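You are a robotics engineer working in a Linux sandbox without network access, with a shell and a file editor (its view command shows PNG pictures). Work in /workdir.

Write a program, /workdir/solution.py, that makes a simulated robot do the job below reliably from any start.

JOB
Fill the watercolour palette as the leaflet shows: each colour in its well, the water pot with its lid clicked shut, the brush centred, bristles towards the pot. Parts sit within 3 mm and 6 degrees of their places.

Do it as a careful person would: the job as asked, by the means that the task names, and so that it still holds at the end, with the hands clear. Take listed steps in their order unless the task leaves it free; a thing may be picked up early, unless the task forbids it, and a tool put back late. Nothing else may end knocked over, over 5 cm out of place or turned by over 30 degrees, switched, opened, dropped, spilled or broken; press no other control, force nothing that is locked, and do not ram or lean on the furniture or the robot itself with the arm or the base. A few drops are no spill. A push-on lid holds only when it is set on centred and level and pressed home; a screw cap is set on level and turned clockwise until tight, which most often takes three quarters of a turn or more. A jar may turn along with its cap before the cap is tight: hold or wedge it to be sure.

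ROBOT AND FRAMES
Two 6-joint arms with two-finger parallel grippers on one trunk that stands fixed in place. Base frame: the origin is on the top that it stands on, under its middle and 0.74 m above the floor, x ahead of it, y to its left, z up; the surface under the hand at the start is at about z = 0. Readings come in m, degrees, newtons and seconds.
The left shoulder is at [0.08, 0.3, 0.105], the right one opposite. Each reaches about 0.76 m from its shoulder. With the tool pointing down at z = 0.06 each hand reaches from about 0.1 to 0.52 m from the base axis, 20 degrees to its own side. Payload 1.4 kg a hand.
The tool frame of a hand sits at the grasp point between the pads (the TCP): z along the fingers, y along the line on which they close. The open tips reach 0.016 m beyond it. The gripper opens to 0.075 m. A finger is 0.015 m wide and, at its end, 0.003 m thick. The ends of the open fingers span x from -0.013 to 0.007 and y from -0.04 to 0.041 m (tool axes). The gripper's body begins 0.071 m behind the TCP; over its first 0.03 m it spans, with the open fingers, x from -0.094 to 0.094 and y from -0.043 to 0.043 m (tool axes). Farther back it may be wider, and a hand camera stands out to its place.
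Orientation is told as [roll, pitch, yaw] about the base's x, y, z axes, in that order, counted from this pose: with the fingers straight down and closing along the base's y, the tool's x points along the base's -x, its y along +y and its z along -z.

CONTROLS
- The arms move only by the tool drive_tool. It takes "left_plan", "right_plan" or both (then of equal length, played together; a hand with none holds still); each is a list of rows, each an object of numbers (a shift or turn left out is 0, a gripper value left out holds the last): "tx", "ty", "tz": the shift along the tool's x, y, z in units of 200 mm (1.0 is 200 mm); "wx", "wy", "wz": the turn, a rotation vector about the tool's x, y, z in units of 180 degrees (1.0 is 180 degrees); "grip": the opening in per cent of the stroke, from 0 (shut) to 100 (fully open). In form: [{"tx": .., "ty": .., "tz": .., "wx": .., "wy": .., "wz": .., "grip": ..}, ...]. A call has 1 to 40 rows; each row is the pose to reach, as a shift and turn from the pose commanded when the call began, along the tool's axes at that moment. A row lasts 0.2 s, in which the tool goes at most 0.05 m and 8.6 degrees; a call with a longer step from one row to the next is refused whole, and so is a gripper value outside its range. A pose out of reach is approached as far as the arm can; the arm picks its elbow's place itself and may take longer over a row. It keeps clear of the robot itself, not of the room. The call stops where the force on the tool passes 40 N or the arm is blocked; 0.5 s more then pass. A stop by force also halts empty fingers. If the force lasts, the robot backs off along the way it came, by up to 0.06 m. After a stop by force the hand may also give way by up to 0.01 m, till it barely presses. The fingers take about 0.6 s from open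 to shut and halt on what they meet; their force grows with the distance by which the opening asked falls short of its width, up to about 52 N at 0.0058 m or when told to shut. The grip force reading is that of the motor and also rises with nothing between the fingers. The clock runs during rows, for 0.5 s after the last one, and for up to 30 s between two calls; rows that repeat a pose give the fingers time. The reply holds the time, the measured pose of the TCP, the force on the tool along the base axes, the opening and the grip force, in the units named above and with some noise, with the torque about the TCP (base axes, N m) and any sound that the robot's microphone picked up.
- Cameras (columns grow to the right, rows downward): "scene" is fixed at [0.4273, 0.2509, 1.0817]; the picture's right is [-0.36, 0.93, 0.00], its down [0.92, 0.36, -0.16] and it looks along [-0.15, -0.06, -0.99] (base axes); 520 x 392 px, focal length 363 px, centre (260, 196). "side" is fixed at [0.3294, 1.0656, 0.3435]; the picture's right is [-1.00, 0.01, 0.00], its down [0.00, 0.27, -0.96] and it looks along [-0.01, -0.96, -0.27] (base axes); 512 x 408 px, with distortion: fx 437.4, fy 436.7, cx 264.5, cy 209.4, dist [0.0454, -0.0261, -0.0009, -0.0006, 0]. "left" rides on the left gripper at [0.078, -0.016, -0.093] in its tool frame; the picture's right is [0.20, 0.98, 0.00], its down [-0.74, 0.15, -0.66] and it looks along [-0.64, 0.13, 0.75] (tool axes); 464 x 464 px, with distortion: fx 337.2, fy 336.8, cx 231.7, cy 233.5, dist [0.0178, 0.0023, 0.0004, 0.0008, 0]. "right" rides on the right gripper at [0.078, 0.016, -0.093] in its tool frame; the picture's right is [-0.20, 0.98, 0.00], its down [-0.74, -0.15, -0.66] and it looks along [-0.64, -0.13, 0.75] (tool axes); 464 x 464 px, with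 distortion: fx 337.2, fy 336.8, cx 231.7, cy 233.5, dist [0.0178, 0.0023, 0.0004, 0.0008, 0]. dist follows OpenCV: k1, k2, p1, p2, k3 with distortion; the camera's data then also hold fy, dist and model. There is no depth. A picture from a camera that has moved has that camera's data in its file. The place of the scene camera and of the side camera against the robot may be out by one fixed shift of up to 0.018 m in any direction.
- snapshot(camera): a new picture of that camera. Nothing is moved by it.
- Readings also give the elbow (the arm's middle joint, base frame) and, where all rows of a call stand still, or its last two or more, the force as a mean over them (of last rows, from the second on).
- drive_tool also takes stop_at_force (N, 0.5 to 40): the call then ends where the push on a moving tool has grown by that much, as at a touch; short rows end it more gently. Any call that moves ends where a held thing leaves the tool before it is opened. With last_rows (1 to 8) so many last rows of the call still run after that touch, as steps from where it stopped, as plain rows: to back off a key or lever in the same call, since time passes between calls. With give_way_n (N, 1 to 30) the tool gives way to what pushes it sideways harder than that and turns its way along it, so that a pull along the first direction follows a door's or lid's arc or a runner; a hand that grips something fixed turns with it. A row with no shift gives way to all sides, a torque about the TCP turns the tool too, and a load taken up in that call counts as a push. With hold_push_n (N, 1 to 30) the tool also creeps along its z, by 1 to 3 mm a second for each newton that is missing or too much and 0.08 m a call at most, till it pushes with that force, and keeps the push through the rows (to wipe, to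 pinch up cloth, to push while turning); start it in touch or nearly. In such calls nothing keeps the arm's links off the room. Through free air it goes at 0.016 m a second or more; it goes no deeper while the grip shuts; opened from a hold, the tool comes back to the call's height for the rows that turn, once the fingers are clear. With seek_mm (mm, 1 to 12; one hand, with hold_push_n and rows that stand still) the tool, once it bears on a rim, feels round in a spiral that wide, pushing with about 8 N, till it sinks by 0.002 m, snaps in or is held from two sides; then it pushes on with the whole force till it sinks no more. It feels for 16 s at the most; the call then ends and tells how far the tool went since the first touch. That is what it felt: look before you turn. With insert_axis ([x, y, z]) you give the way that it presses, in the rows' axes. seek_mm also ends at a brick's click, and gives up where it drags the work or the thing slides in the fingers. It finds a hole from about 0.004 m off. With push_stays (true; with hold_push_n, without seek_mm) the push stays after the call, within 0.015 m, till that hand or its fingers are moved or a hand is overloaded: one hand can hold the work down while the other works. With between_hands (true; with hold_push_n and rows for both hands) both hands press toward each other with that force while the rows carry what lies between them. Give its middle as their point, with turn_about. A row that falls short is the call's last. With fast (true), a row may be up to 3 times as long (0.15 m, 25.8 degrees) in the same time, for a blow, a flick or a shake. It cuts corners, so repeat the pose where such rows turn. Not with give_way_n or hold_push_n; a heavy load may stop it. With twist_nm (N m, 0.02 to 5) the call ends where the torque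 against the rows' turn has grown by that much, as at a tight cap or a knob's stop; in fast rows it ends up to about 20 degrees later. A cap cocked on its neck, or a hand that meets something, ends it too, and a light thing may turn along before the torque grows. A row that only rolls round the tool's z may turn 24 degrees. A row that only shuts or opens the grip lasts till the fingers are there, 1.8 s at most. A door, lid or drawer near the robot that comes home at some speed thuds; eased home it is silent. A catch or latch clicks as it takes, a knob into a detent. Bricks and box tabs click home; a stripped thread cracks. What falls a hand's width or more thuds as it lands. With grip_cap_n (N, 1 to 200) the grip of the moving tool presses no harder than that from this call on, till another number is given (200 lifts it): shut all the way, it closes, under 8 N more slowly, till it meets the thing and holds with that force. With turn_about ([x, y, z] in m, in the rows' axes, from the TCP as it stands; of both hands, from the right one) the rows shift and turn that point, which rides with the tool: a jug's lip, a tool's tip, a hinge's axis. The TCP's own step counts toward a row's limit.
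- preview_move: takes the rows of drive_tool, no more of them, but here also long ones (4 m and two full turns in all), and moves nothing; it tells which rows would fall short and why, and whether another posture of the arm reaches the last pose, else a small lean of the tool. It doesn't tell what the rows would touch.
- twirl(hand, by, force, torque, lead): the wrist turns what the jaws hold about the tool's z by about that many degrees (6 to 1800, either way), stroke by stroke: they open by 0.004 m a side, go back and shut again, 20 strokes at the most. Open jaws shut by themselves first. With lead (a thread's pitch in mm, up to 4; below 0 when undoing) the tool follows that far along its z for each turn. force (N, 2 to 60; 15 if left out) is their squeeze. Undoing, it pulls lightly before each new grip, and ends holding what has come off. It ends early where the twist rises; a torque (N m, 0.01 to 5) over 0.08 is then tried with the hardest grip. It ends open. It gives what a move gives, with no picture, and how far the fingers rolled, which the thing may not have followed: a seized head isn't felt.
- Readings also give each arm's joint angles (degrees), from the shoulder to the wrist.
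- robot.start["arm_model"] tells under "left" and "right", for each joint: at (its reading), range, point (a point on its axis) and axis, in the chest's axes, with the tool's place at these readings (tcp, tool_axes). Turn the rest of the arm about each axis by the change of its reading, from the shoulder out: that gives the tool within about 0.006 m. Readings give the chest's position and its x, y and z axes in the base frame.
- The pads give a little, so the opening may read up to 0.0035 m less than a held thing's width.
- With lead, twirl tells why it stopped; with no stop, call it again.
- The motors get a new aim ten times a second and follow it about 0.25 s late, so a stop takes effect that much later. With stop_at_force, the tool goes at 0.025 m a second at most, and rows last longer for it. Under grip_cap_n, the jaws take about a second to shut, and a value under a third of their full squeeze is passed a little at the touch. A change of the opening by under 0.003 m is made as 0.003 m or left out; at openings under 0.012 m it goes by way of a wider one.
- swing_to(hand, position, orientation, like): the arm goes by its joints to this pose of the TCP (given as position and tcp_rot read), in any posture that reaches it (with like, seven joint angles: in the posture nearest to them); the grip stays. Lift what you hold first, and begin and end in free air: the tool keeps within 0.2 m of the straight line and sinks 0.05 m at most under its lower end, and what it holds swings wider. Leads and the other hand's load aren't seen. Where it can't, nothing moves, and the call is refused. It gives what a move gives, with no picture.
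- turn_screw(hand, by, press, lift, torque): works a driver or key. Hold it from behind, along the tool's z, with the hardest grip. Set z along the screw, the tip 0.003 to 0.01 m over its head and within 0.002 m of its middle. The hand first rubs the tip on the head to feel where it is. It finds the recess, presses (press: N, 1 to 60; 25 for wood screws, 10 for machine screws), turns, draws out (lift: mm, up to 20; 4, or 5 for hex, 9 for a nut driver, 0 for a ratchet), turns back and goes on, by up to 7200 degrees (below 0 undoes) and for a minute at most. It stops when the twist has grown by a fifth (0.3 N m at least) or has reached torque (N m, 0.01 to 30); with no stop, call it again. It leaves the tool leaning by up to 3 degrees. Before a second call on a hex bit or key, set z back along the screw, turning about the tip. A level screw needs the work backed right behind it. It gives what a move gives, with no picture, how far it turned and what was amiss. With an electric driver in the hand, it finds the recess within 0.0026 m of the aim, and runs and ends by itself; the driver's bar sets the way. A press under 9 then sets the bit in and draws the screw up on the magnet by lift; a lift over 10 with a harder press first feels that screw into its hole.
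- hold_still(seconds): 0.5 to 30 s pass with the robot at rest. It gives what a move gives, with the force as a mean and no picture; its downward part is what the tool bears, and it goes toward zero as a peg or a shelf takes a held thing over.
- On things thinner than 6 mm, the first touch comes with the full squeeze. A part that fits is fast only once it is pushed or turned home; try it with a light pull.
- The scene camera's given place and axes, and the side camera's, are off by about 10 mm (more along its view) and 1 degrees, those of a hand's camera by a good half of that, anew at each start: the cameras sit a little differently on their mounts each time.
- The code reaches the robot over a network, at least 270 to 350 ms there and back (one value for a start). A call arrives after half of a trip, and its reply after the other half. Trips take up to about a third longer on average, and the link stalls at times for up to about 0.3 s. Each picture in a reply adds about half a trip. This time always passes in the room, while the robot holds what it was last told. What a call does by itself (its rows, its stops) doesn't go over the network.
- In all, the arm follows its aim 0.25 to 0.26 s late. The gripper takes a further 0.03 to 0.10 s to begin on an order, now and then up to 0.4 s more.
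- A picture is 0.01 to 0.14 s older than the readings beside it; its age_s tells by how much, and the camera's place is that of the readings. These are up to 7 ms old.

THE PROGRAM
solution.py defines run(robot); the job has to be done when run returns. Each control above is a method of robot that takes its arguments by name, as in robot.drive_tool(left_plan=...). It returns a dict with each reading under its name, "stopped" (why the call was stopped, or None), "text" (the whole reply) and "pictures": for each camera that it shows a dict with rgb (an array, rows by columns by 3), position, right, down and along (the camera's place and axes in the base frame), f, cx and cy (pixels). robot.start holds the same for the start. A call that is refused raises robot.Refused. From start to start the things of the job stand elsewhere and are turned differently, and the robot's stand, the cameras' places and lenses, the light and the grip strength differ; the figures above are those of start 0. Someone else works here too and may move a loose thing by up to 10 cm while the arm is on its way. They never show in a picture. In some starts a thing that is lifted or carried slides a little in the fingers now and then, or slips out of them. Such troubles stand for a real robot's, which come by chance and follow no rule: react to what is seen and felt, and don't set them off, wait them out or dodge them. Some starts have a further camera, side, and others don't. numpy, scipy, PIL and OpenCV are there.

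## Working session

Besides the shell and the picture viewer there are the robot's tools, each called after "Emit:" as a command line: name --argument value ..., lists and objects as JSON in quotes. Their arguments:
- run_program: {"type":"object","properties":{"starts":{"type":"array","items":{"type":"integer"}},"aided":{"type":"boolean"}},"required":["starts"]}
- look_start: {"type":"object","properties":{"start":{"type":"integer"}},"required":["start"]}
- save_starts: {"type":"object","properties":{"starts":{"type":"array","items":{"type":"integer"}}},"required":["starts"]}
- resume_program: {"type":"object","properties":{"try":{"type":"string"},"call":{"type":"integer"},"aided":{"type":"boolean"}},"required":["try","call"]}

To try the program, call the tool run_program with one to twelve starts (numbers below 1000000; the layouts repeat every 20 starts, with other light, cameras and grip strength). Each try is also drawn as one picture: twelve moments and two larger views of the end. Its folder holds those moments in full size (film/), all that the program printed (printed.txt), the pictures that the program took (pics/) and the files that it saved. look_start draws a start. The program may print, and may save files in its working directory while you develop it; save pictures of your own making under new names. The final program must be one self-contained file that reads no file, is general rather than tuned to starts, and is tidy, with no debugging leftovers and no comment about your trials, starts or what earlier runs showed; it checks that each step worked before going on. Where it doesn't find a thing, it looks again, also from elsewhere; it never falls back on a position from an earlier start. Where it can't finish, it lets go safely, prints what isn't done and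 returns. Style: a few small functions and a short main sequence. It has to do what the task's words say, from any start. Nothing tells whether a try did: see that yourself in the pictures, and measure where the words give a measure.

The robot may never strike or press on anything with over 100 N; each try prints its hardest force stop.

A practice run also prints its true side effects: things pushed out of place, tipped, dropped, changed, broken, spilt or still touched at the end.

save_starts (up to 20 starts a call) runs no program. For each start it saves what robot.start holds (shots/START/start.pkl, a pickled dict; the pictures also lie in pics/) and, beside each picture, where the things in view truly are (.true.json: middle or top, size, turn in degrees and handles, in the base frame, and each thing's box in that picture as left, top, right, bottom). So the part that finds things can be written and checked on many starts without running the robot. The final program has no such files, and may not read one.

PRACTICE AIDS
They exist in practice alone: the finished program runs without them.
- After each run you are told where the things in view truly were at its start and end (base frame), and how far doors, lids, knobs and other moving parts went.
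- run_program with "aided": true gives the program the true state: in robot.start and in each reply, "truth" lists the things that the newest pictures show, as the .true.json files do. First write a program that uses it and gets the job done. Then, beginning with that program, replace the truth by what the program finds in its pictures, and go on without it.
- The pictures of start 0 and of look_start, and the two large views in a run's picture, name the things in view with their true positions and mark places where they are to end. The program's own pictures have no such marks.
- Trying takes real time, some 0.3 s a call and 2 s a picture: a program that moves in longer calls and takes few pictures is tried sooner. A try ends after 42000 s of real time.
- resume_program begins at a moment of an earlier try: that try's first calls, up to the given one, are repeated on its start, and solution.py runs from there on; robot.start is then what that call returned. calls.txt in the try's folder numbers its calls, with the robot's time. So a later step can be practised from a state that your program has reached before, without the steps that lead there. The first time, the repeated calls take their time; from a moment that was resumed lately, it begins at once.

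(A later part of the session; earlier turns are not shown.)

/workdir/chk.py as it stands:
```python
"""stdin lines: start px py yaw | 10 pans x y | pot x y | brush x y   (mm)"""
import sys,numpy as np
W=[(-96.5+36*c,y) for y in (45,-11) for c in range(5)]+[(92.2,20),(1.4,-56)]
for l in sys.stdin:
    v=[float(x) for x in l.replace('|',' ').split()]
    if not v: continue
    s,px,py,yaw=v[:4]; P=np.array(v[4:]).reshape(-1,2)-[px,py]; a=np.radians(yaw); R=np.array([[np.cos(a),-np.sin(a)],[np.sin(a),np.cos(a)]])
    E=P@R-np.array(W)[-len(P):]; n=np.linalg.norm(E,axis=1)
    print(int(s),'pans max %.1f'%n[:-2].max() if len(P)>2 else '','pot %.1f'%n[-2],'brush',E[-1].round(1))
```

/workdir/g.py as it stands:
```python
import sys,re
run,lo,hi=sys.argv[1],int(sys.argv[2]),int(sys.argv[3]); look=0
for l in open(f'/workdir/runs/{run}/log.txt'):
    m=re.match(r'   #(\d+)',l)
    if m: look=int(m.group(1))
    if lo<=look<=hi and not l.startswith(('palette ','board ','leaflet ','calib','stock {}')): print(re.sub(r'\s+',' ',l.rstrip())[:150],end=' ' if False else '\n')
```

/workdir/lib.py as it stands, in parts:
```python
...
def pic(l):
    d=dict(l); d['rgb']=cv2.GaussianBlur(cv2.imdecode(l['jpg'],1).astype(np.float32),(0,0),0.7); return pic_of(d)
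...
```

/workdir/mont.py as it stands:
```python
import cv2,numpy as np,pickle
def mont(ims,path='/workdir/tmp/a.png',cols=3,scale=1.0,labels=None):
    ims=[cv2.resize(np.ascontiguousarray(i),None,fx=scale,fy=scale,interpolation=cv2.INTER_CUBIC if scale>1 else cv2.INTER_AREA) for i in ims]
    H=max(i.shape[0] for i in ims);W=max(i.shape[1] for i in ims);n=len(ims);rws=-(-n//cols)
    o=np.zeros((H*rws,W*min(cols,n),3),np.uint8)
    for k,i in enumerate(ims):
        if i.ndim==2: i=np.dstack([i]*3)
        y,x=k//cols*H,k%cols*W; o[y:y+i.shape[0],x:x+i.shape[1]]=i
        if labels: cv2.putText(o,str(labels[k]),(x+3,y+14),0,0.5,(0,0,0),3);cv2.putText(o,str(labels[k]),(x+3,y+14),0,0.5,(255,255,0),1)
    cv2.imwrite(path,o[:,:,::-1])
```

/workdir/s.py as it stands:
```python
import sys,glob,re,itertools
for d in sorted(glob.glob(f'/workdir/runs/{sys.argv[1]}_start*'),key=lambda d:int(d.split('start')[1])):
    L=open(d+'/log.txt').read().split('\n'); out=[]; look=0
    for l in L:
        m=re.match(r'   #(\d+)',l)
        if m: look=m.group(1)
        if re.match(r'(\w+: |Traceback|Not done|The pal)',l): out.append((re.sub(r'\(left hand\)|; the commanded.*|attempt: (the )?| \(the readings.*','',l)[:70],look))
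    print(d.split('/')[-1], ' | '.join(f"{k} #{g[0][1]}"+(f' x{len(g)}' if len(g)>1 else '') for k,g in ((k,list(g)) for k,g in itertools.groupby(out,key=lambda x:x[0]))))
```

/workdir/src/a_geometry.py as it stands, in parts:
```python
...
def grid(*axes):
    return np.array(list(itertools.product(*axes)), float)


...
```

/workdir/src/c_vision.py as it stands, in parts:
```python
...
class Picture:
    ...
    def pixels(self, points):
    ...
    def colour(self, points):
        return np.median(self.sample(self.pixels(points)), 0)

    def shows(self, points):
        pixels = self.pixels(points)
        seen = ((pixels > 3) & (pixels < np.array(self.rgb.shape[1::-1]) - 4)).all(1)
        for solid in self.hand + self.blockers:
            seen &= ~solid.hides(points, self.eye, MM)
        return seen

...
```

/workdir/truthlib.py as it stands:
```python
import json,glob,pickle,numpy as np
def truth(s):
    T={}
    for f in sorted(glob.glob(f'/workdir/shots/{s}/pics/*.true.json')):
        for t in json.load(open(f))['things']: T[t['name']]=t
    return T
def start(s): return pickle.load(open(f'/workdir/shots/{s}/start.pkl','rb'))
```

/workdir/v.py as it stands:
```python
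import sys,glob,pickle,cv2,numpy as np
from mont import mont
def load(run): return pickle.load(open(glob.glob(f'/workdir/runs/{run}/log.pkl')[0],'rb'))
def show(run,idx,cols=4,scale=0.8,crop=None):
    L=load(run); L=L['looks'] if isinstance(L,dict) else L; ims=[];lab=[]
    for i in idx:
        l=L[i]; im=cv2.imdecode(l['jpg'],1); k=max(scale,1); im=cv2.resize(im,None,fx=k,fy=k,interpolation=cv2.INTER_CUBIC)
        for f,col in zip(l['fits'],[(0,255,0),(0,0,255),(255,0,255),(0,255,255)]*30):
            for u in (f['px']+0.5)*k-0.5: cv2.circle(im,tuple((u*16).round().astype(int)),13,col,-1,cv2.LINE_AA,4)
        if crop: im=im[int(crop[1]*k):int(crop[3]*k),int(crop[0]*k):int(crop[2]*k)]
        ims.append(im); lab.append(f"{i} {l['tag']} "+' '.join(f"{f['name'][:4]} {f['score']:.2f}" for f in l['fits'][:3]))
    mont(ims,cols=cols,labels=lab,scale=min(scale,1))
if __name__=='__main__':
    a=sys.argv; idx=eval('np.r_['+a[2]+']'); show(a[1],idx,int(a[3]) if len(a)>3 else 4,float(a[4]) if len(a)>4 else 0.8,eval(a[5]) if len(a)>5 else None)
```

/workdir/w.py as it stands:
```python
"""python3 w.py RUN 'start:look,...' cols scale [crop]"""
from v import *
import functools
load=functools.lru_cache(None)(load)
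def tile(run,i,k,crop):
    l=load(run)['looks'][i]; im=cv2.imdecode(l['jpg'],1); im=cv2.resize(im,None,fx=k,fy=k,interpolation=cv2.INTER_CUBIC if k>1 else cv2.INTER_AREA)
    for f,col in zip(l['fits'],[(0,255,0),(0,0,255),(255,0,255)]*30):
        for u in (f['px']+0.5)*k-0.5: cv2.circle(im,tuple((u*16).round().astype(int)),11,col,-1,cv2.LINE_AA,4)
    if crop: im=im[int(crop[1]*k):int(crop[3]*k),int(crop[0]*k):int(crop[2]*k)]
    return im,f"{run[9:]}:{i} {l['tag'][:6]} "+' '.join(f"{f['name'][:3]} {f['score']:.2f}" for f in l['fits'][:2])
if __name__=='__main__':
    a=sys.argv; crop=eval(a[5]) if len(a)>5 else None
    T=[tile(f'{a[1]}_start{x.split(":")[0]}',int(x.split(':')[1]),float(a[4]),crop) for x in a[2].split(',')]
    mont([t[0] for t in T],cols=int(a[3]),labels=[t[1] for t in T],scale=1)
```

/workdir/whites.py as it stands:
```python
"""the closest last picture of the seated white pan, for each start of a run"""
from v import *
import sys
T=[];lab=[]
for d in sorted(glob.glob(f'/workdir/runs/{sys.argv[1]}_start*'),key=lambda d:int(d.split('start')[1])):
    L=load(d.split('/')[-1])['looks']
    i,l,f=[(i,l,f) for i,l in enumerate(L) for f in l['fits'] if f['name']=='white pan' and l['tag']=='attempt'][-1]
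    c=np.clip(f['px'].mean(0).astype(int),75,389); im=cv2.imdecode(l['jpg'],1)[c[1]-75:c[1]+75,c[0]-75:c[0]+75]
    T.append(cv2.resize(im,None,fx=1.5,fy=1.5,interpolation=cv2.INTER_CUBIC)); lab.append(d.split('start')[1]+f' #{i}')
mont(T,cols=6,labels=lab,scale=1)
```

Emit:
run_program --starts '[80,82,83,85,86,87,89,91,93,94,97,99]' --aided false

```text
start 80: the program ran to its end; ended at 1375 s after 597 calls; force stops 0; side effects: none; picture: runs/022_start80/film.png
truly, at the start (base frame, m): beech palette middle [0.375, 0.163, 0.028], turned -135.0 degrees; white watercolour pan middle [0.192, 0.006, 0.016], turned 26.0 degrees; yellow watercolour pan middle [0.689, 0.328, 0.011], turned 3.0 degrees; orange watercolour pan middle [0.182, -0.119, 0.012], turned 88.0 degrees; red watercolour pan middle [0.655, 0.264, 0.013], turned -114.0 degrees; pink watercolour pan middle [0.482, 0.372, 0.016], turned -8.0 degrees; purple watercolour pan middle [0.127, 0.113, 0.016], turned -97.0 degrees; blue watercolour pan middle [0.296, 0.445, 0.007], turned 171.0 degrees; green watercolour pan middle [0.1, 0.019, 0.016], turned 74.0 degrees; brown watercolour pan middle [0.594, 0.346, 0.016], turned -143.0 degrees; black watercolour pan middle [0.492, 0.111, 0.015], turned 41.0 degrees; steel water pot middle [0.266, -0.01, 0.027], turned 131.0 degrees; wash brush middle [0.288, 0.247, 0.022], turned -135.0 degrees; teal pot lid middle [0.23, -0.161, 0.011], turned 155.0 degrees; watercolour board middle [0.361, 0.177, 0.009], turned -135.0 degrees; watercolour palette leaflet middle [0.548, -0.01, 0.133], turned -135.0 degrees
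truly, at the end (base frame, m): beech palette middle [0.374, 0.163, 0.028], turned -135.0 degrees; white watercolour pan middle [0.475, 0.2, 0.03], turned 45.0 degrees; yellow watercolour pan middle [0.45, 0.174, 0.03], turned 45.0 degrees; orange watercolour pan middle [0.424, 0.148, 0.03], turned -135.0 degrees; red watercolour pan middle [0.398, 0.124, 0.03], turned -135.0 degrees; pink watercolour pan middle [0.373, 0.098, 0.03], turned 45.0 degrees; purple watercolour pan middle [0.435, 0.239, 0.03], turned 45.0 degrees; blue watercolour pan middle [0.41, 0.214, 0.03], turned -135.0 degrees; green watercolour pan middle [0.385, 0.188, 0.03], turned 45.0 degrees; brown watercolour pan middle [0.359, 0.163, 0.03], turned -135.0 degrees; black watercolour pan middle [0.334, 0.137, 0.03], turned 45.0 degrees; steel water pot middle [0.323, 0.084, 0.037], turned 133.0 degrees; wash brush middle [0.333, 0.2, 0.04], turned -135.0 degrees; teal pot lid middle [0.323, 0.084, 0.052], turned -134.0 degrees
attempt: stopped in row 7 (left hand): the held thing left the tool; the commanded pose is now the measured one
attempt: stopped in row 5 (left hand): the held thing left the tool; the commanded pose is now the measured one
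attempt: stopped in row 7 (left hand): the held thing left the tool; the commanded pose is now the measured one
attempt: stopped in row 7 (left hand): the held thing left the tool; the commanded pose is now the measured one
attempt: the black pan does not sit in its place
The palette is filled.

start 82: the program ran to its end; ended at 872 s after 374 calls; force stops 0; side effects: none; picture: runs/022_start82/film.png
truly, at the start (base frame, m): beech palette middle [0.388, 0.172, 0.028], turned -135.0 degrees; white watercolour pan middle [0.256, 0.062, 0.016], turned 83.0 degrees; yellow watercolour pan middle [0.632, 0.379, 0.016], turned -17.0 degrees; orange watercolour pan middle [0.266, -0.058, 0.016], turned -174.0 degrees; red watercolour pan middle [0.511, 0.303, 0.016], turned -6.0 degrees; pink watercolour pan middle [0.312, 0.412, 0.007], turned 26.0 degrees; purple watercolour pan middle [0.114, -0.006, 0.016], turned 29.0 degrees; blue watercolour pan middle [0.536, 0.451, 0.016], turned 44.0 degrees; green watercolour pan middle [0.13, 0.063, 0.016], turned -136.0 degrees; brown watercolour pan middle [0.559, 0.387, 0.016], turned 136.0 degrees; black watercolour pan middle [0.611, 0.24, 0.016], turned -138.0 degrees; steel water pot middle [0.301, -0.009, 0.027], turned -135.0 degrees; wash brush middle [0.301, 0.256, 0.022], turned -135.0 degrees; teal pot lid middle [0.236, -0.125, 0.013], turned 114.0 degrees; watercolour palette leaflet middle [0.539, -0.022, 0.133], turned -136.0 degrees
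truly, at the end (base frame, m): beech palette middle [0.387, 0.172, 0.028], turned -135.0 degrees; white watercolour pan middle [0.487, 0.209, 0.03], turned 46.0 degrees; yellow watercolour pan middle [0.462, 0.184, 0.03], turned 45.0 degrees; orange watercolour pan middle [0.437, 0.158, 0.03], turned -134.0 degrees; red watercolour pan middle [0.412, 0.133, 0.03], turned -134.0 degrees; pink watercolour pan middle [0.386, 0.107, 0.03], turned 46.0 degrees; purple watercolour pan middle [0.448, 0.249, 0.03], turned 45.0 degrees; blue watercolour pan middle [0.422, 0.223, 0.03], turned -134.0 degrees; green watercolour pan middle [0.397, 0.198, 0.03], turned -134.0 degrees; brown watercolour pan middle [0.372, 0.172, 0.03], turned 45.0 degrees; black watercolour pan middle [0.346, 0.146, 0.03], turned -135.0 degrees; steel water pot middle [0.336, 0.093, 0.037], turned -101.0 degrees; wash brush middle [0.346, 0.21, 0.04], turned -134.0 degrees; teal pot lid middle [0.336, 0.093, 0.052], turned -172.0 degrees
The palette is filled.

start 83: the program ran to its end; ended at 1439 s after 569 calls; force stops 0; side effects: none; picture: runs/022_start83/film.png
truly, at the start (base frame, m): beech palette middle [0.375, 0.163, 0.028], turned -135.0 degrees; white watercolour pan middle [0.242, 0.041, 0.016], turned -78.0 degrees; yellow watercolour pan middle [0.568, 0.299, 0.016], turned -132.0 degrees; orange watercolour pan middle [0.223, -0.157, 0.011], turned -90.0 degrees; red watercolour pan middle [0.625, 0.39, 0.012], turned 103.0 degrees; pink watercolour pan middle [0.487, 0.354, 0.016], turned -173.0 degrees; purple watercolour pan middle [0.11, 0.049, 0.016], turned -86.0 degrees; blue watercolour pan middle [0.556, 0.454, 0.012], turned -155.0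 degrees; green watercolour pan middle [0.117, 0.164, 0.007], turned -53.0 degrees; brown watercolour pan middle [0.617, 0.313, 0.016], turned -105.0 degrees; black watercolour pan middle [0.501, 0.129, 0.016], turned 96.0 degrees; steel water pot middle [0.286, -0.018, 0.027], turned -135.0 degrees; wash brush middle [0.288, 0.247, 0.022], turned -135.0 degrees; teal pot lid middle [0.152, -0.083, 0.012], turned 153.0 degrees; watercolour palette leaflet middle [0.548, -0.01, 0.133], turned -135.0 degrees
truly, at the end (base frame, m): beech palette middle [0.374, 0.162, 0.028], turned -135.0 degrees; white watercolour pan middle [0.474, 0.199, 0.03], turned -135.0 degrees; yellow watercolour pan middle [0.449, 0.174, 0.03], turned -136.0 degrees; orange watercolour pan middle [0.423, 0.148, 0.03], turned 45.0 degrees; red watercolour pan middle [0.398, 0.123, 0.03], turned 45.0 degrees; pink watercolour pan middle [0.372, 0.097, 0.03], turned -135.0 degrees; purple watercolour pan middle [0.435, 0.239, 0.03], turned -135.0 degrees; blue watercolour pan middle [0.41, 0.213, 0.03], turned -136.0 degrees; green watercolour pan middle [0.384, 0.187, 0.03], turned 45.0 degrees; brown watercolour pan middle [0.359, 0.162, 0.03], turned -135.0 degrees; black watercolour pan middle [0.333, 0.137, 0.03], turned 44.0 degrees; steel water pot middle [0.323, 0.084, 0.037], turned -104.0 degrees; wash brush middle [0.333, 0.201, 0.04], turned -135.0 degrees; teal pot lid middle [0.323, 0.084, 0.052], turned 34.0 degrees
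attempt: the white pan does not sit in its place
attempt: the white pan is not where it was
The palette is filled.

start 85: the program ran to its end; ended at 1046 s after 422 calls; force stops 0; side effects: none; picture: runs/022_start85/film.png
truly, at the start (base frame, m): beech palette middle [0.375, 0.163, 0.028], turned -135.0 degrees; white watercolour pan middle [0.223, 0.046, 0.016], turned -135.0 degrees; yellow watercolour pan middle [0.678, 0.283, 0.011], turned -33.0 degrees; orange watercolour pan middle [0.178, -0.028, 0.016], turned -122.0 degrees; red watercolour pan middle [0.618, 0.318, 0.016], turned 57.0 degrees; pink watercolour pan middle [0.518, 0.488, 0.013], turned 107.0 degrees; purple watercolour pan middle [0.179, 0.08, 0.016], turned 148.0 degrees; blue watercolour pan middle [0.298, 0.428, 0.007], turned -89.0 degrees; green watercolour pan middle [0.146, 0.143, 0.016], turned -76.0 degrees; brown watercolour pan middle [0.482, 0.281, 0.016], turned 154.0 degrees; black watercolour pan middle [0.487, 0.12, 0.016], turned 157.0 degrees; steel water pot middle [0.314, -0.045, 0.027], turned 44.0 degrees; wash brush middle [0.288, 0.247, 0.022], turned -135.0 degrees; teal pot lid middle [0.244, -0.097, 0.015], turned 156.0 degrees; watercolour board middle [0.361, 0.177, 0.009], turned -135.0 degrees; watercolour palette leaflet middle [0.518, -0.04, 0.133], turned -134.0 degrees
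truly, at the end (base frame, m): beech palette middle [0.374, 0.162, 0.028], turned -135.0 degrees; white watercolour pan middle [0.474, 0.199, 0.03], turned 45.0 degrees; yellow watercolour pan middle [0.448, 0.174, 0.03], turned 45.0 degrees; orange watercolour pan middle [0.423, 0.148, 0.03], turned -135.0 degrees; red watercolour pan middle [0.398, 0.123, 0.03], turned 45.0 degrees; pink watercolour pan middle [0.372, 0.097, 0.03], turned 45.0 degrees; purple watercolour pan middle [0.435, 0.239, 0.03], turned -135.0 degrees; blue watercolour pan middle [0.409, 0.213, 0.03], turned -135.0 degrees; green watercolour pan middle [0.384, 0.187, 0.03], turned 45.0 degrees; brown watercolour pan middle [0.358, 0.162, 0.03], turned 45.0 degrees; black watercolour pan middle [0.333, 0.137, 0.03], turned -136.0 degrees; steel water pot middle [0.322, 0.083, 0.037], turned -35.0 degrees; wash brush middle [0.333, 0.201, 0.04], turned -135.0 degrees; teal pot lid middle [0.322, 0.083, 0.052], turned -100.0 degrees
attempt: the red pan did not go in
The palette is filled.

start 86: the program ran to its end; ended at 1305 s after 514 calls; force stops 0; side effects: none; picture: runs/022_start86/film.png
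truly, at the start (base frame, m): beech palette middle [0.375, 0.163, 0.028], turned -135.0 degrees; white watercolour pan middle [0.243, -0.153, 0.012], turned -101.0 degrees; yellow watercolour pan middle [0.696, 0.295, 0.007], turned -41.0 degrees; orange watercolour pan middle [0.166, -0.011, 0.016], turned -135.0 degrees; red watercolour pan middle [0.579, 0.326, 0.016], turned -36.0 degrees; pink watercolour pan middle [0.282, 0.452, 0.007], turned 105.0 degrees; purple watercolour pan middle [0.151, 0.142, 0.016], turned 161.0 degrees; blue watercolour pan middle [0.538, 0.467, 0.012], turned -128.0 degrees; green watercolour pan middle [0.122, 0.086, 0.016], turned 6.0 degrees; brown watercolour pan middle [0.635, 0.37, 0.013], turned -99.0 degrees; black watercolour pan middle [0.59, 0.258, 0.016], turned -66.0 degrees; steel water pot middle [0.254, -0.011, 0.027], turned 151.0 degrees; wash brush middle [0.288, 0.247, 0.022], turned -135.0 degrees; teal pot lid middle [0.181, -0.118, 0.012], turned -108.0 degrees; watercolour palette leaflet middle [0.552, 0.009, 0.133], turned -136.0 degrees
truly, at the end (base frame, m): beech palette middle [0.374, 0.162, 0.028], turned -135.0 degrees; white watercolour pan middle [0.475, 0.198, 0.03], turned -135.0 degrees; yellow watercolour pan middle [0.449, 0.173, 0.03], turned 45.0 degrees; orange watercolour pan middle [0.424, 0.147, 0.03], turned 46.0 degrees; red watercolour pan middle [0.398, 0.122, 0.03], turned -135.0 degrees; pink watercolour pan middle [0.372, 0.097, 0.03], turned 45.0 degrees; purple watercolour pan middle [0.435, 0.238, 0.03], turned -135.0 degrees; blue watercolour pan middle [0.409, 0.213, 0.03], turned -135.0 degrees; green watercolour pan middle [0.384, 0.188, 0.03], turned 45.0 degrees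; brown watercolour pan middle [0.359, 0.162, 0.03], turned -135.0 degrees; black watercolour pan middle [0.333, 0.136, 0.03], turned -135.0 degrees; steel water pot middle [0.322, 0.083, 0.037], turned -179.0 degrees; wash brush middle [0.333, 0.201, 0.04], turned -135.0 degrees; teal pot lid middle [0.322, 0.083, 0.052], turned -47.0 degrees
attempt: stopped in row 1 (left hand): the held thing left the tool; the commanded pose is now the measured one
attempt: stopped in row 3 (left hand): the held thing left the tool; the commanded pose is now the measured one
The palette is filled.

start 87: the program ran to its end; ended at 1404 s after 666 calls; force stops 0; side effects: none; picture: runs/022_start87/film.png
truly, at the start (base frame, m): beech palette middle [0.375, 0.166, 0.028], turned -136.0 degrees; white watercolour pan middle [0.224, 0.015, 0.016], turned -86.0 degrees; yellow watercolour pan middle [0.655, 0.3, 0.016], turned -76.0 degrees; orange watercolour pan middle [0.125, -0.04, 0.015], turned -67.0 degrees; red watercolour pan middle [0.471, 0.287, 0.016], turned -136.0 degrees; pink watercolour pan middle [0.514, 0.411, 0.016], turned 78.0 degrees; purple watercolour pan middle [0.195, 0.102, 0.016], turned 97.0 degrees; blue watercolour pan middle [0.449, 0.401, 0.016], turned 7.0 degrees; green watercolour pan middle [0.097, 0.029, 0.016], turned -120.0 degrees; brown watercolour pan middle [0.626, 0.393, 0.012], turned -2.0 degrees; black watercolour pan middle [0.571, 0.214, 0.016], turned 68.0 degrees; steel water pot middle [0.282, -0.012, 0.027], turned -136.0 degrees; wash brush middle [0.291, 0.253, 0.022], turned -136.0 degrees; teal pot lid middle [0.193, -0.096, 0.015], turned -78.0 degrees; watercolour board middle [0.361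, 0.181, 0.009], turned -136.0 degrees; watercolour palette leaflet middle [0.558, -0.005, 0.133], turned -133.0 degrees
truly, at the end (base frame, m): beech palette middle [0.381, 0.168, 0.028], turned -136.0 degrees; white watercolour pan middle [0.482, 0.203, 0.03], turned -137.0 degrees; yellow watercolour pan middle [0.456, 0.177, 0.03], turned -137.0 degrees; orange watercolour pan middle [0.43, 0.153, 0.03], turned -136.0 degrees; red watercolour pan middle [0.403, 0.128, 0.03], turned -136.0 degrees; pink watercolour pan middle [0.378, 0.103, 0.03], turned 43.0 degrees; purple watercolour pan middle [0.443, 0.243, 0.03], turned 44.0 degrees; blue watercolour pan middle [0.417, 0.218, 0.03], turned 44.0 degrees; green watercolour pan middle [0.392, 0.193, 0.03], turned -136.0 degrees; brown watercolour pan middle [0.365, 0.168, 0.03], turned -136.0 degrees; black watercolour pan middle [0.339, 0.143, 0.03], turned 43.0 degrees; steel water pot middle [0.328, 0.091, 0.037], turned -137.0 degrees; wash brush middle [0.341, 0.207, 0.04], turned -136.0 degrees; teal pot lid middle [0.328, 0.091, 0.052], turned -63.0 degrees
attempt: the orange pan did not go in
attempt: the orange pan did not go in
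attempt: the brown pan did not go in
attempt: the brown pan did not go in
attempt: things lie otherwise than they seemed
The palette is filled.

start 89: the program ran to its end; ended at 1022 s after 418 calls; force stops 0; side effects: none; picture: runs/022_start89/film.png
truly, at the start (base frame, m): beech palette middle [0.375, 0.163, 0.028], turned -135.0 degrees; white watercolour pan middle [0.23, 0.064, 0.016], turned -105.0 degrees; yellow watercolour pan middle [0.595, 0.304, 0.016], turned -176.0 degrees; orange watercolour pan middle [0.173, -0.052, 0.016], turned -138.0 degrees; red watercolour pan middle [0.541, 0.342, 0.016], turned 120.0 degrees; pink watercolour pan middle [0.46, 0.433, 0.016], turned 106.0 degrees; purple watercolour pan middle [0.129, 0.004, 0.016], turned 3.0 degrees; blue watercolour pan middle [0.533, 0.463, 0.015], turned 76.0 degrees; green watercolour pan middle [0.11, 0.137, 0.012], turned -87.0 degrees; brown watercolour pan middle [0.617, 0.361, 0.016], turned -136.0 degrees; black watercolour pan middle [0.556, 0.228, 0.016], turned -38.0 degrees; steel water pot middle [0.267, -0.001, 0.027], turned -37.0 degrees; wash brush middle [0.288, 0.247, 0.022], turned -135.0 degrees; teal pot lid middle [0.24, -0.124, 0.015], turned 97.0 degrees; watercolour board middle [0.361, 0.177, 0.009], turned -135.0 degrees; watercolour palette leaflet middle [0.555, 0.01, 0.133], turned -134.0 degrees
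truly, at the end (base frame, m): beech palette middle [0.374, 0.163, 0.028], turned -135.0 degrees; white watercolour pan middle [0.474, 0.199, 0.03], turned -135.0 degrees; yellow watercolour pan middle [0.449, 0.175, 0.03], turned -135.0 degrees; orange watercolour pan middle [0.424, 0.149, 0.03], turned 45.0 degrees; red watercolour pan middle [0.398, 0.123, 0.03], turned 45.0 degrees; pink watercolour pan middle [0.373, 0.098, 0.03], turned 46.0 degrees; purple watercolour pan middle [0.434, 0.239, 0.03], turned 45.0 degrees; blue watercolour pan middle [0.409, 0.214, 0.03], turned 45.0 degrees; green watercolour pan middle [0.384, 0.188, 0.03], turned -134.0 degrees; brown watercolour pan middle [0.359, 0.164, 0.03], turned -135.0 degrees; black watercolour pan middle [0.333, 0.138, 0.03], turned 46.0 degrees; steel water pot middle [0.322, 0.083, 0.037], turned -24.0 degrees; wash brush middle [0.333, 0.202, 0.04], turned -135.0 degrees; teal pot lid middle [0.322, 0.083, 0.052], turned -159.0 degrees
attempt: stopped in row 3 (left hand): the held thing left the tool; the commanded pose is now the measured one
attempt: the blue pan is not where it was
The palette is filled.

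start 91: the program ran to its end; ended at 1139 s after 517 calls; force stops 0; side effects: none; picture: runs/022_start91/film.png
truly, at the start (base frame, m): beech palette middle [0.375, 0.163, 0.028], turned -135.0 degrees; white watercolour pan middle [0.124, -0.055, 0.013], turned 141.0 degrees; yellow watercolour pan middle [0.701, 0.299, 0.007], turned -48.0 degrees; orange watercolour pan middle [0.187, 0.015, 0.016], turned -142.0 degrees; red watercolour pan middle [0.613, 0.261, 0.016], turned -27.0 degrees; pink watercolour pan middle [0.395, 0.349, 0.016], turned 9.0 degrees; purple watercolour pan middle [0.194, 0.089, 0.016], turned -15.0 degrees; blue watercolour pan middle [0.447, 0.32, 0.016], turned -99.0 degrees; green watercolour pan middle [0.105, 0.189, 0.007], turned -7.0 degrees; brown watercolour pan middle [0.594, 0.414, 0.012], turned 16.0 degrees; black watercolour pan middle [0.558, 0.2, 0.016], turned 46.0 degrees; steel water pot middle [0.269, -0.016, 0.027], turned -166.0 degrees; wash brush middle [0.288, 0.247, 0.022], turned -135.0 degrees; teal pot lid middle [0.23, -0.074, 0.015], turned -135.0 degrees; watercolour board middle [0.361, 0.177, 0.009], turned -135.0 degrees; watercolour palette leaflet middle [0.544, -0.026, 0.133], turned -137.0 degrees
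truly, at the end (base frame, m): beech palette middle [0.374, 0.162, 0.028], turned -135.0 degrees; white watercolour pan middle [0.474, 0.199, 0.03], turned -135.0 degrees; yellow watercolour pan middle [0.449, 0.173, 0.03], turned -135.0 degrees; orange watercolour pan middle [0.423, 0.147, 0.03], turned -135.0 degrees; red watercolour pan middle [0.398, 0.123, 0.03], turned 45.0 degrees; pink watercolour pan middle [0.373, 0.096, 0.03], turned 45.0 degrees; purple watercolour pan middle [0.435, 0.238, 0.03], turned 45.0 degrees; blue watercolour pan middle [0.409, 0.212, 0.03], turned -135.0 degrees; green watercolour pan middle [0.384, 0.187, 0.03], turned 45.0 degrees; brown watercolour pan middle [0.358, 0.161, 0.03], turned 45.0 degrees; black watercolour pan middle [0.333, 0.136, 0.03], turned 45.0 degrees; steel water pot middle [0.323, 0.083, 0.037], turned -154.0 degrees; wash brush middle [0.333, 0.2, 0.04], turned -135.0 degrees; teal pot lid middle [0.323, 0.083, 0.052], turned -105.0 degrees
attempt: the white pan did not go in
attempt: the white pan did not go in
attempt: the white pan did not go in
attempt: the pink pan did not go in
attempt: the brush does not sit in its place
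The palette is filled.

start 93: the program ran to its end; ended at 953 s after 428 calls; force stops 0; side effects: none; picture: runs/022_start93/film.png
truly, at the start (base frame, m): beech palette middle [0.375, 0.163, 0.028], turned -135.0 degrees; white watercolour pan middle [0.227, 0.054, 0.016], turned 148.0 degrees; yellow watercolour pan middle [0.703, 0.308, 0.007], turned 114.0 degrees; orange watercolour pan middle [0.192, -0.005, 0.016], turned -19.0 degrees; red watercolour pan middle [0.515, 0.293, 0.016], turned -135.0 degrees; pink watercolour pan middle [0.479, 0.465, 0.016], turned 107.0 degrees; purple watercolour pan middle [0.113, 0.179, 0.007], turned -92.0 degrees; blue watercolour pan middle [0.505, 0.372, 0.016], turned -16.0 degrees; green watercolour pan middle [0.149, 0.059, 0.016], turned 2.0 degrees; brown watercolour pan middle [0.639, 0.373, 0.012], turned -173.0 degrees; black watercolour pan middle [0.529, 0.24, 0.016], turned 150.0 degrees; steel water pot middle [0.281, 0.002, 0.027], turned 136.0 degrees; wash brush middle [0.288, 0.247, 0.022], turned -135.0 degrees; teal pot lid middle [0.187, -0.1, 0.015], turned -83.0 degrees; watercolour board middle [0.361, 0.177, 0.009], turned -135.0 degrees; watercolour palette leaflet middle [0.575, 0.024, 0.133], turned -134.0 degrees
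truly, at the end (base frame, m): beech palette middle [0.374, 0.163, 0.028], turned -135.0 degrees; white watercolour pan middle [0.474, 0.199, 0.03], turned -135.0 degrees; yellow watercolour pan middle [0.449, 0.174, 0.03], turned 45.0 degrees; orange watercolour pan middle [0.423, 0.148, 0.03], turned 45.0 degrees; red watercolour pan middle [0.398, 0.123, 0.03], turned -135.0 degrees; pink watercolour pan middle [0.372, 0.097, 0.03], turned 45.0 degrees; purple watercolour pan middle [0.434, 0.239, 0.03], turned -135.0 degrees; blue watercolour pan middle [0.409, 0.213, 0.03], turned -135.0 degrees; green watercolour pan middle [0.383, 0.188, 0.03], turned 45.0 degrees; brown watercolour pan middle [0.358, 0.162, 0.03], turned -135.0 degrees; black watercolour pan middle [0.333, 0.137, 0.03], turned 45.0 degrees; steel water pot middle [0.323, 0.083, 0.037], turned 153.0 degrees; wash brush middle [0.333, 0.202, 0.04], turned -135.0 degrees; teal pot lid middle [0.323, 0.083, 0.052], turned -68.0 degrees
The palette is filled.

start 94: the program ran to its end; ended at 1060 s after 485 calls; force stops 0; side effects: none; picture: runs/022_start94/film.png
truly, at the start (base frame, m): beech palette middle [0.375, 0.163, 0.028], turned -135.0 degrees; white watercolour pan middle [0.228, 0.001, 0.016], turned -100.0 degrees; yellow watercolour pan middle [0.49, 0.316, 0.016], turned -167.0 degrees; orange watercolour pan middle [0.143, -0.02, 0.016], turned -69.0 degrees; red watercolour pan middle [0.687, 0.329, 0.007], turned -123.0 degrees; pink watercolour pan middle [0.397, 0.38, 0.016], turned -9.0 degrees; purple watercolour pan middle [0.203, 0.098, 0.016], turned -86.0 degrees; blue watercolour pan middle [0.515, 0.46, 0.016], turned -138.0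 degrees; green watercolour pan middle [0.097, 0.152, 0.007], turned -178.0 degrees; brown watercolour pan middle [0.569, 0.385, 0.016], turned 24.0 degrees; black watercolour pan middle [0.415, 0.025, 0.011], turned -44.0 degrees; steel water pot middle [0.311, -0.033, 0.027], turned 19.0 degrees; wash brush middle [0.288, 0.247, 0.022], turned -135.0 degrees; teal pot lid middle [0.262, -0.105, 0.015], turned 165.0 degrees; watercolour board middle [0.361, 0.177, 0.009], turned -135.0 degrees; watercolour palette leaflet middle [0.548, -0.01, 0.133], turned -135.0 degrees
truly, at the end (base frame, m): beech palette middle [0.374, 0.163, 0.028], turned -135.0 degrees; white watercolour pan middle [0.474, 0.199, 0.03], turned -135.0 degrees; yellow watercolour pan middle [0.449, 0.174, 0.03], turned -135.0 degrees; orange watercolour pan middle [0.424, 0.148, 0.03], turned 45.0 degrees; red watercolour pan middle [0.398, 0.123, 0.03], turned -135.0 degrees; pink watercolour pan middle [0.372, 0.097, 0.03], turned -135.0 degrees; purple watercolour pan middle [0.434, 0.239, 0.03], turned -135.0 degrees; blue watercolour pan middle [0.409, 0.213, 0.03], turned 45.0 degrees; green watercolour pan middle [0.384, 0.188, 0.03], turned -136.0 degrees; brown watercolour pan middle [0.358, 0.163, 0.03], turned 45.0 degrees; black watercolour pan middle [0.333, 0.136, 0.03], turned 45.0 degrees; steel water pot middle [0.322, 0.083, 0.037], turned 20.0 degrees; wash brush middle [0.334, 0.202, 0.04], turned -135.0 degrees; teal pot lid middle [0.322, 0.083, 0.052], turned 135.0 degrees
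attempt: the brush does not sit in its place
The palette is filled.

start 97: the program ran to its end; ended at 1193 s after 743 calls; force stops 0; side effects: none; picture: runs/022_start97/film.png
truly, at the start (base frame, m): beech palette middle [0.32, 0.194, 0.028], turned 38.0 degrees; white watercolour pan middle [0.19, -0.124, 0.011], turned -72.0 degrees; yellow watercolour pan middle [0.514, 0.366, 0.016], turned -177.0 degrees; orange watercolour pan middle [0.182, 0.066, 0.016], turned -148.0 degrees; red watercolour pan middle [0.619, 0.301, 0.013], turned -131.0 degrees; pink watercolour pan middle [0.373, 0.446, 0.016], turned 29.0 degrees; purple watercolour pan middle [0.075, 0.171, 0.012], turned -146.0 degrees; blue watercolour pan middle [0.233, 0.494, 0.007], turned -121.0 degrees; green watercolour pan middle [0.125, 0.183, 0.016], turned 49.0 degrees; brown watercolour pan middle [0.552, 0.412, 0.016], turned -107.0 degrees; black watercolour pan middle [0.354, 0.053, 0.016], turned 85.0 degrees; steel water pot middle [0.253, -0.003, 0.027], turned -153.0 degrees; wash brush middle [0.253, 0.282, 0.022], turned -135.0 degrees; teal pot lid middle [0.152, -0.07, 0.015], turned 46.0 degrees; watercolour board middle [0.325, 0.212, 0.009], turned -135.0 degrees; watercolour palette leaflet middle [0.516, 0.018, 0.133], turned -134.0 degrees
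truly, at the end (base frame, m): beech palette middle [0.32, 0.196, 0.028], turned 37.0 degrees; white watercolour pan middle [0.216, 0.173, 0.03], turned 37.0 degrees; yellow watercolour pan middle [0.245, 0.195, 0.03], turned -143.0 degrees; orange watercolour pan middle [0.273, 0.217, 0.03], turned -142.0 degrees; red watercolour pan middle [0.301, 0.239, 0.03], turned -143.0 degrees; pink watercolour pan middle [0.33, 0.261, 0.03], turned 37.0 degrees; purple watercolour pan middle [0.25, 0.129, 0.03], turned -142.0 degrees; blue watercolour pan middle [0.278, 0.151, 0.03], turned -142.0 degrees; green watercolour pan middle [0.307, 0.173, 0.03], turned 38.0 degrees; brown watercolour pan middle [0.336, 0.194, 0.03], turned -142.0 degrees; black watercolour pan middle [0.364, 0.216, 0.03], turned 37.0 degrees; steel water pot middle [0.38, 0.268, 0.037], turned -145.0 degrees; wash brush middle [0.356, 0.153, 0.04], turned 37.0 degrees; teal pot lid middle [0.38, 0.268, 0.052], turned -6.0 degrees
The palette is filled.

start 99: the program ran to its end; ended at 901 s after 412 calls; force stops 0; side effects: none; picture: runs/022_start99/film.png
truly, at the start (base frame, m): beech palette middle [0.375, 0.163, 0.028], turned -135.0 degrees; white watercolour pan middle [0.223, 0.046, 0.016], turned -135.0 degrees; yellow watercolour pan middle [0.505, 0.3, 0.016], turned -57.0 degrees; orange watercolour pan middle [0.143, -0.02, 0.016], turned 75.0 degrees; red watercolour pan middle [0.569, 0.363, 0.016], turned 112.0 degrees; pink watercolour pan middle [0.5, 0.563, 0.007], turned -46.0 degrees; purple watercolour pan middle [0.134, 0.088, 0.016], turned -102.0 degrees; blue watercolour pan middle [0.369, 0.461, 0.007], turned -37.0 degrees;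 green watercolour pan middle [0.114, 0.179, 0.007], turned 117.0 degrees; brown watercolour pan middle [0.693, 0.299, 0.012], turned 77.0 degrees; black watercolour pan middle [0.563, 0.207, 0.016], turned 27.0 degrees; steel water pot middle [0.286, -0.018, 0.027], turned -135.0 degrees; wash brush middle [0.288, 0.247, 0.022], turned -135.0 degrees; teal pot lid middle [0.207, -0.086, 0.015], turned 176.0 degrees; watercolour palette leaflet middle [0.515, -0.051, 0.133], turned -133.0 degrees
truly, at the end (base frame, m): beech palette middle [0.374, 0.162, 0.028], turned -135.0 degrees; white watercolour pan middle [0.474, 0.199, 0.03], turned -135.0 degrees; yellow watercolour pan middle [0.449, 0.173, 0.03], turned -135.0 degrees; orange watercolour pan middle [0.423, 0.148, 0.03], turned -135.0 degrees; red watercolour pan middle [0.398, 0.122, 0.03], turned 45.0 degrees; pink watercolour pan middle [0.373, 0.097, 0.03], turned -135.0 degrees; purple watercolour pan middle [0.435, 0.239, 0.03], turned -135.0 degrees; blue watercolour pan middle [0.409, 0.213, 0.03], turned -135.0 degrees; green watercolour pan middle [0.384, 0.187, 0.03], turned -135.0 degrees; brown watercolour pan middle [0.359, 0.163, 0.03], turned 45.0 degrees; black watercolour pan middle [0.333, 0.137, 0.03], turned 44.0 degrees; steel water pot middle [0.323, 0.084, 0.037], turned -118.0 degrees; wash brush middle [0.334, 0.202, 0.04], turned -135.0 degrees; teal pot lid middle [0.323, 0.084, 0.052], turned -154.0 degrees
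attempt: the red pan is not where it was
The palette is filled.
```

```bash
cd /workdir; python3 chk.py <<'EOF'
80 374 163 -135 | 475 200 450 174 424 148 398 124 373 98 435 239 410 214 385 188 359 163 334 137 | 323 84 | 333 200
82 387 172 -135 | 487 209 462 184 437 158 412 133 386 107 448 249 422 223 397 198 372 172 346 146 | 336 93 | 346 210
83 374 162 -135 | 474 199 449 174 423 148 398 123 372 97 435 239 410 213 384 187 359 162 333 137 | 323 84 | 333 201
85 374 162 -135 | 474 199 448 174 423 148 398 123 372 97 435 239 409 213 384 187 358 162 333 137 | 322 83 | 333 201
86 374 162 -135 | 475 198 449 173 424 147 398 122 372 97 435 238 409 213 384 188 359 162 333 136 | 322 83 | 333 201
87 381 168 -136 | 482 203 456 177 430 153 403 128 378 103 443 243 417 218 392 193 365 168 339 143 | 328 91 | 341 207
89 374 163 -135 | 474 199 449 175 424 149 398 123 373 98 434 239 409 214 384 188 359 164 333 138 | 322 83 | 333 202
91 374 162 -135 | 474 199 449 173 423 147 398 123 373 96 435 238 409 212 384 187 358 161 333 136 | 323 83 | 333 200
93 374 163 -135 | 474 199 449 174 423 148 398 123 372 97 434 239 409 213 383 188 358 162 333 137 | 323 83 | 333 202
94 374 163 -135 | 474 199 449 174 424 148 398 123 372 97 434 239 409 213 384 188 358 163 333 136 | 322 83 | 334 202
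97 320 196 37 | 216 173 245 195 273 217 301 239 330 261 250 129 278 151 307 173 336 194 364 216 | 380 268 | 356 153
99 374 162 -135 | 474 199 449 173 423 148 398 122 373 97 435 239 409 213 384 187 359 163 333 137 | 323 84 | 334 202
EOF
python3 s.py 022 | cut -c1-420; python3 whites.py 022
```

```text
80 pans max 1.5 pot 0.3 brush [1.4 0.8]
82 pans max 1.6 pot 0.3 brush [0.7 0.1]
83 pans max 1.1 pot 1.3 brush [ 0.  -0.6]
85 pans max 1.2 pot 1.0 brush [ 0.  -0.6]
86 pans max 1.0 pot 1.0 brush [ 0.  -0.6]
87 pans max 1.1 pot 1.5 brush [0.3 0.2]
89 pans max 1.6 pot 1.2 brush [ 0.  -0.6]
91 pans max 1.0 pot 0.3 brush [0.7 0.1]
93 pans max 0.7 pot 0.7 brush [ 0.  -0.6]
94 pans max 1.2 pot 1.2 brush [-0.7  0.1]
97 pans max 1.1 pot 1.7 brush [ 1.5 -0. ]
99 pans max 1.6 pot 1.3 brush [-1.4 -0.6]
022_start80 stopped in row 7 : the held thing left the tool #65 | stopped in row 5 : the held thing left the tool #88 | stopped in row 7 : the held thing left the tool #106 x2 | black pan does not sit in its place #172 | The palette is filled. #216
022_start82 The palette is filled. #149
022_start83 white pan does not sit in its place #31 | white pan is not where it was #32 | The palette is filled. #222
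022_start85 red pan did not go in #73 | The palette is filled. #169
022_start86 stopped in row 1 : the held thing left the tool #29 | stopped in row 3 : the held thing left the tool #76 | The palette is filled. #190
022_start87 orange pan did not go in #45 x2 | brown pan did not go in #141 x2 | things lie otherwise than they seemed #179 | The palette is filled. #202
022_start89 stopped in row 3 : the held thing left the tool #49 | blue pan is not where it was #89 | The palette is filled. #165
022_start91 white pan did not go in #23 x3 | pink pan did not go in #80 | brush does not sit in its place #164 | The palette is filled. #177
022_start93 The palette is filled. #153
022_start94 brush does not sit in its place #156 | The palette is filled. #168
022_start97 The palette is filled. #168
022_start99 red pan is not where it was #47 | The palette is filled. #151
```

View /workdir/tmp/a.png

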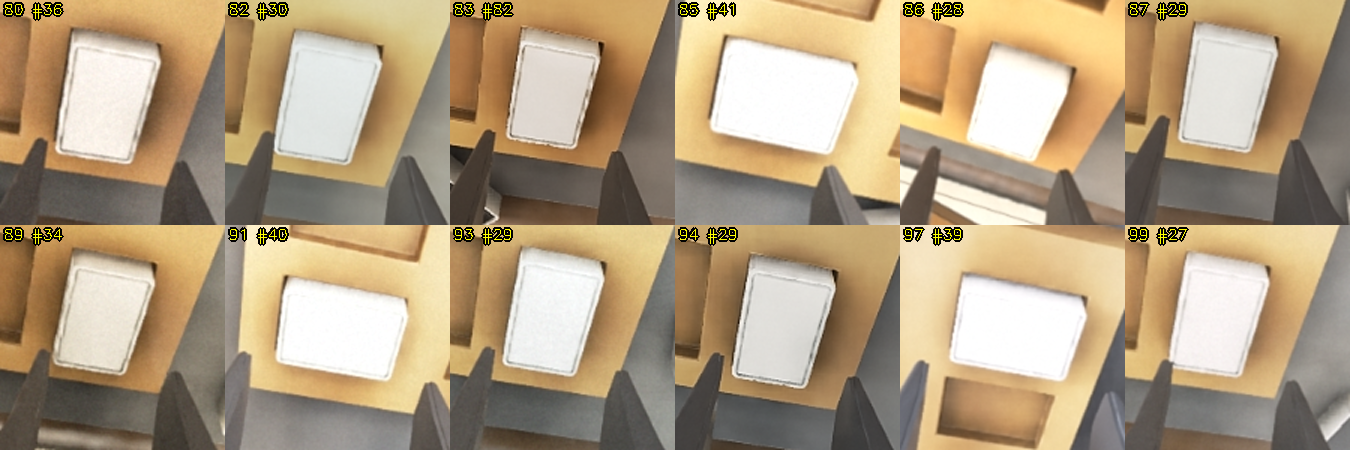

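```bash
cd /workdir; f(){ python3 g.py $1 $2 $3 | grep -v 'mismatch\|check_palette\|STOPPED' | cut -c1-${4:-110}; }; f 022_start83 26 76; echo ---86; f 022_start86 28 45 | head -12; echo ---87;  f 022_start87 136 152
```

```text
 #26 check_held white pan 0.45 [-0.2 0.7 0.5 2.4 0.3 -0.1]
way in 6.4
 #27 check_held white pan 0.66 [ 0.1 -2.3 -0.4 -1.8 0. -0.7] in palette [ 0.1 -3.6 29. ]
 #28 check_held white pan 0.74 [-0. -0.1 0.2 -1. -0.1 0. ] in palette [ 2.6 -2.7 12.6]
 #29 check_held white pan 0.73 [ 0. 0. 0. -0.1 -0. 0. ] in palette [ 2.3 -2.5 13.7]
 height 0.9
 #30 sees white pan 0.90 [-0.5 0.3 1.2 -1.1 0. 0.5] in palette [-0.5 0.3 1.2]
 #31 sees white pan 0.90 [-1.5 1.7 -0.7 -0.9 1.4 1.4] in palette [-1.5 1.7 -0.7]
attempt: the white pan does not sit in its place
 #32 sees white pan 0.90 [-0.7 2.7 -0.2 -1.9 0.1 -0.5] in palette [-0.7 2.7 -0.2]
attempt: the white pan is not where it was
stock {'white pan': 5.4, 'yellow pan': 8.9, 'orange pan': 7.6, 'red pan': 4.6, 'pink pan': 5.6, 'purple pan': 
 #66 sees yellow pan 0.80 [-0.8 -0.1 1.8 3.4 1.1 0.9]
take yellow pan 13.6 (1, 0, (0, 0), 3, 20)
 #67 sees yellow pan 0.82 [-1.2 -0.4 1. 0.5 -1.2 -0.6]
 #68 sees yellow pan 0.83 [ 0.3 0.2 0.2 -0.3 -0.8 -0.6]
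 #69 sees yellow pan 0.81 [ 0.7 0.4 -0.5 0.4 -0.9 0.8]
 #70 sees yellow pan 0.83 [ 0.3 0.3 0.3 0.1 -0.9 -0.3]
 #71 check_held yellow pan 0.81 [ 0.5 0.1 -0.5 0.3 -1.6 -0.3]
way in 7.7
stock {'yellow pan': 3.7}
 #73 sees white pan 0.81 [ 0.1 -0.4 -0.2 0.7 0.3 -0.1]
take white pan 1.1 (0, 0, (0, 0), 0, 20)
 #74 sees white pan 0.86 [-0.3 0. 2.1 -1.9 1.9 1.7]
 #75 sees white pan 0.79 [ 0.1 0.6 -1. -0.2 0.2 -0.3]
 #76 sees white pan 0.78 [-0.1 -0.4 -0.1 -0.3 0.2 -0.1]
---86
 #28 sees white pan 0.84 [ 0.3 -0.9 2.3 -3.2 0.6 0.2] in palette [ 0.3 -0.9 2.3]
home? white pan [ 0.3 -0.9 2.3 -0.2 0. 0.1]
== white pan True t 212.6 cpu 52
 #29 sees yellow pan 0.60 [ 0.9 -2.6 -3.2 -4.2 0.3 0. ]
take yellow pan 44.7 (3, -45, (-10, 0), 0, 20)
way in inf
attempt: stopped in row 1 (left hand): the held thing left the tool; the commanded pose is now the measured on
stock {'yellow pan': 9.5, 'orange pan': 2.9, 'red pan': 4.0, 'pink pan': 3.7, 'purple pan': 3.9, 'blue pan': 6
---87
 #138 check_held brown pan 0.87 [ 1.2 0.4 0.4 -0.7 -0.5 0.5]
 #139 check_held brown pan 0.87 [-0. 0. 0. -0.2 -0. -0. ] in palette [-0.4 2.9 14. ]
 #140 check_held brown pan 0.87 [ 0. -0. -0. -0.2 0. -0.1] in palette [ 0.2 3.9 15.4]
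 #141 check_held brown pan 0.87 [ 0. -0. -0.1 -0.2 -0.1 -0.1] in palette [-0.4 3.4 14.1]
 height 8.8
attempt: the brown pan did not go in
way in 14.5
 #142 check_held brown pan 0.87 [ 0. 0. -0.1 -0.1 0.1 0. ] in palette [ 3.4 -0.8 28.6]
 #143 check_held brown pan 0.88 [ 0. -0. -0. -0.1 -0.1 -0. ] in palette [ 0. -1.3 14.3]
 #144 check_held brown pan 0.88 [-0. -0. 0. 0. 0.1 0. ] in palette [-0. -1.1 15.2]
 #145 check_held brown pan 0.88 [ 0. -0. -0. 0. -0.2 -0. ] in palette [-0.6 -0.8 14. ]
 height 9.7
attempt: the brown pan did not go in
way in 17.1
stock {'brown pan': 4.1}
 #147 sees brown pan 0.78 [ 1.2 0.6 -0.9 0.3 0.9 0. ]
take brown pan 2.0 (1, 0, (0, 0), 0, 20)
 #148 sees brown pan 0.75 [-1.5 -1.7 0.2 1.1 -1.2 -0. ]
 #149 sees brown pan 0.75 [ 0.2 1.5 0.1 1.2 -1.3 0.3]
 #150 sees brown pan 0.74 [ 0. -0.1 -0.3 1.2 -1.3 0.1]
 #151 check_held brown pan 0.73 [ 1.7 -0.3 1.3 0.3 -1.3 -0.3]
way in 1.4
 #152 check_held brown pan 0.71 [-0.1 -0. 0.2 0.1 -0.3 -0. ] in palette [-0.6 -1. 28.2]
```

```bash
cd /workdir; grep -m1 '^stock' runs/022_start83/log.txt | cut -c1-100; python3 g.py 022_start83 20 32 | grep -v 'check_palette\|check_held' | cut -c1-100 | tr '\n' ' '; ls runs/022_start83/pics | head -20; cat > t65.py <<'EOF'
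from lib import *
from w import tile
T=[]
for run,pts in (('022_start83',[(0.568,0.299,0.023),(0.242,0.041,0.023)]),):
    L=load(run)['looks']
    for P in pts:
        P=np.array(P); n=0
        for i,l in enumerate(L[:24]):
            p=pic(l)
            if i>7 and p.shows(P[None])[0] and norm(p.eye-P)<0.3 and n<4:
                n+=1; c=np.clip(p.pixels(P).astype(int),60,404); im=cv2.imdecode(l['jpg'],1)[c[1]-60:c[1]+60,c[0]-60:c[0]+60]
                T.append((cv2.resize(im,None,fx=1.8,fy=1.8,interpolation=cv2.INTER_CUBIC),f'{i} {norm(p.eye-P):.2f} {p.colour(P+grid((-.003,0,.003),(-.003,0,.003),[0])).astype(int)}'))
mont([t[0] for t in T],cols=6,labels=[t[1] for t in T],scale=1)
EOF
python3 t65.py
```

```text
stock {'white pan': 7.4, 'yellow pan': 6.1, 'orange pan': 6.5, 'red pan': 4.5, 'pink pan': 5.5, 'pur
 #21 sees white pan 0.74 [-2. -0.5 -0.3 9.7 -2.2 0.8]  mismatch 1.1 take white pan 12.1 (0, -25, (0, 0), 0, 20)  #22 sees white pan 0.75 [ 0.7 2.6 0.4 -1.9 -1. 0.4]  mismatch 2.1  #23 sees white pan 0.60 [-0.7 -0.5 -0.9 -1.8 0.1 0.5]  mismatch 2.2  #24 sees white pan 0.55 [-1. -0.5 -0.1 -0.8 0.5 -0.2]  mismatch 0.6  #25 sees white pan 0.55 [ 0.7 0.7 -0.7 3.4 -0.6 0.2]  mismatch 1.7 way in 6.4  height 0.9  #30 sees white pan 0.90 [-0.5 0.3 1.2 -1.1 0. 0.5] in palette [-0.5 0.3 1.2]  mismatch 17.7  #31 sees white pan 0.90 [-1.5 1.7 -0.7 -0.9 1.4 1.4] in palette [-1.5 1.7 -0.7]  mismatch 16.0 attempt: the white pan does not sit in its place  #32 sees white pan 0.90 [-0.7 2.7 -0.2 -1.9 0.1 -0.5] in palette [-0.7 2.7 -0.2]  mismatch 16.0 attempt: the white pan is not where it was stock {'white pan': 5.4, 'yellow pan': 8.9, 'orange pan': 7.6, 'red pan': 4.6, 'pink pan': 5.6, 'pur 000_left.json
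000_left.png
000_right.json
000_right.png
000_scene.json
000_scene.png
000_side.json
000_side.png
003_left.json
003_left.png
006_scene.json
006_scene.png
009_left.json
009_left.png
011_left.json
011_left.png
014_left.json
014_left.png
016_left.json
016_left.png
```

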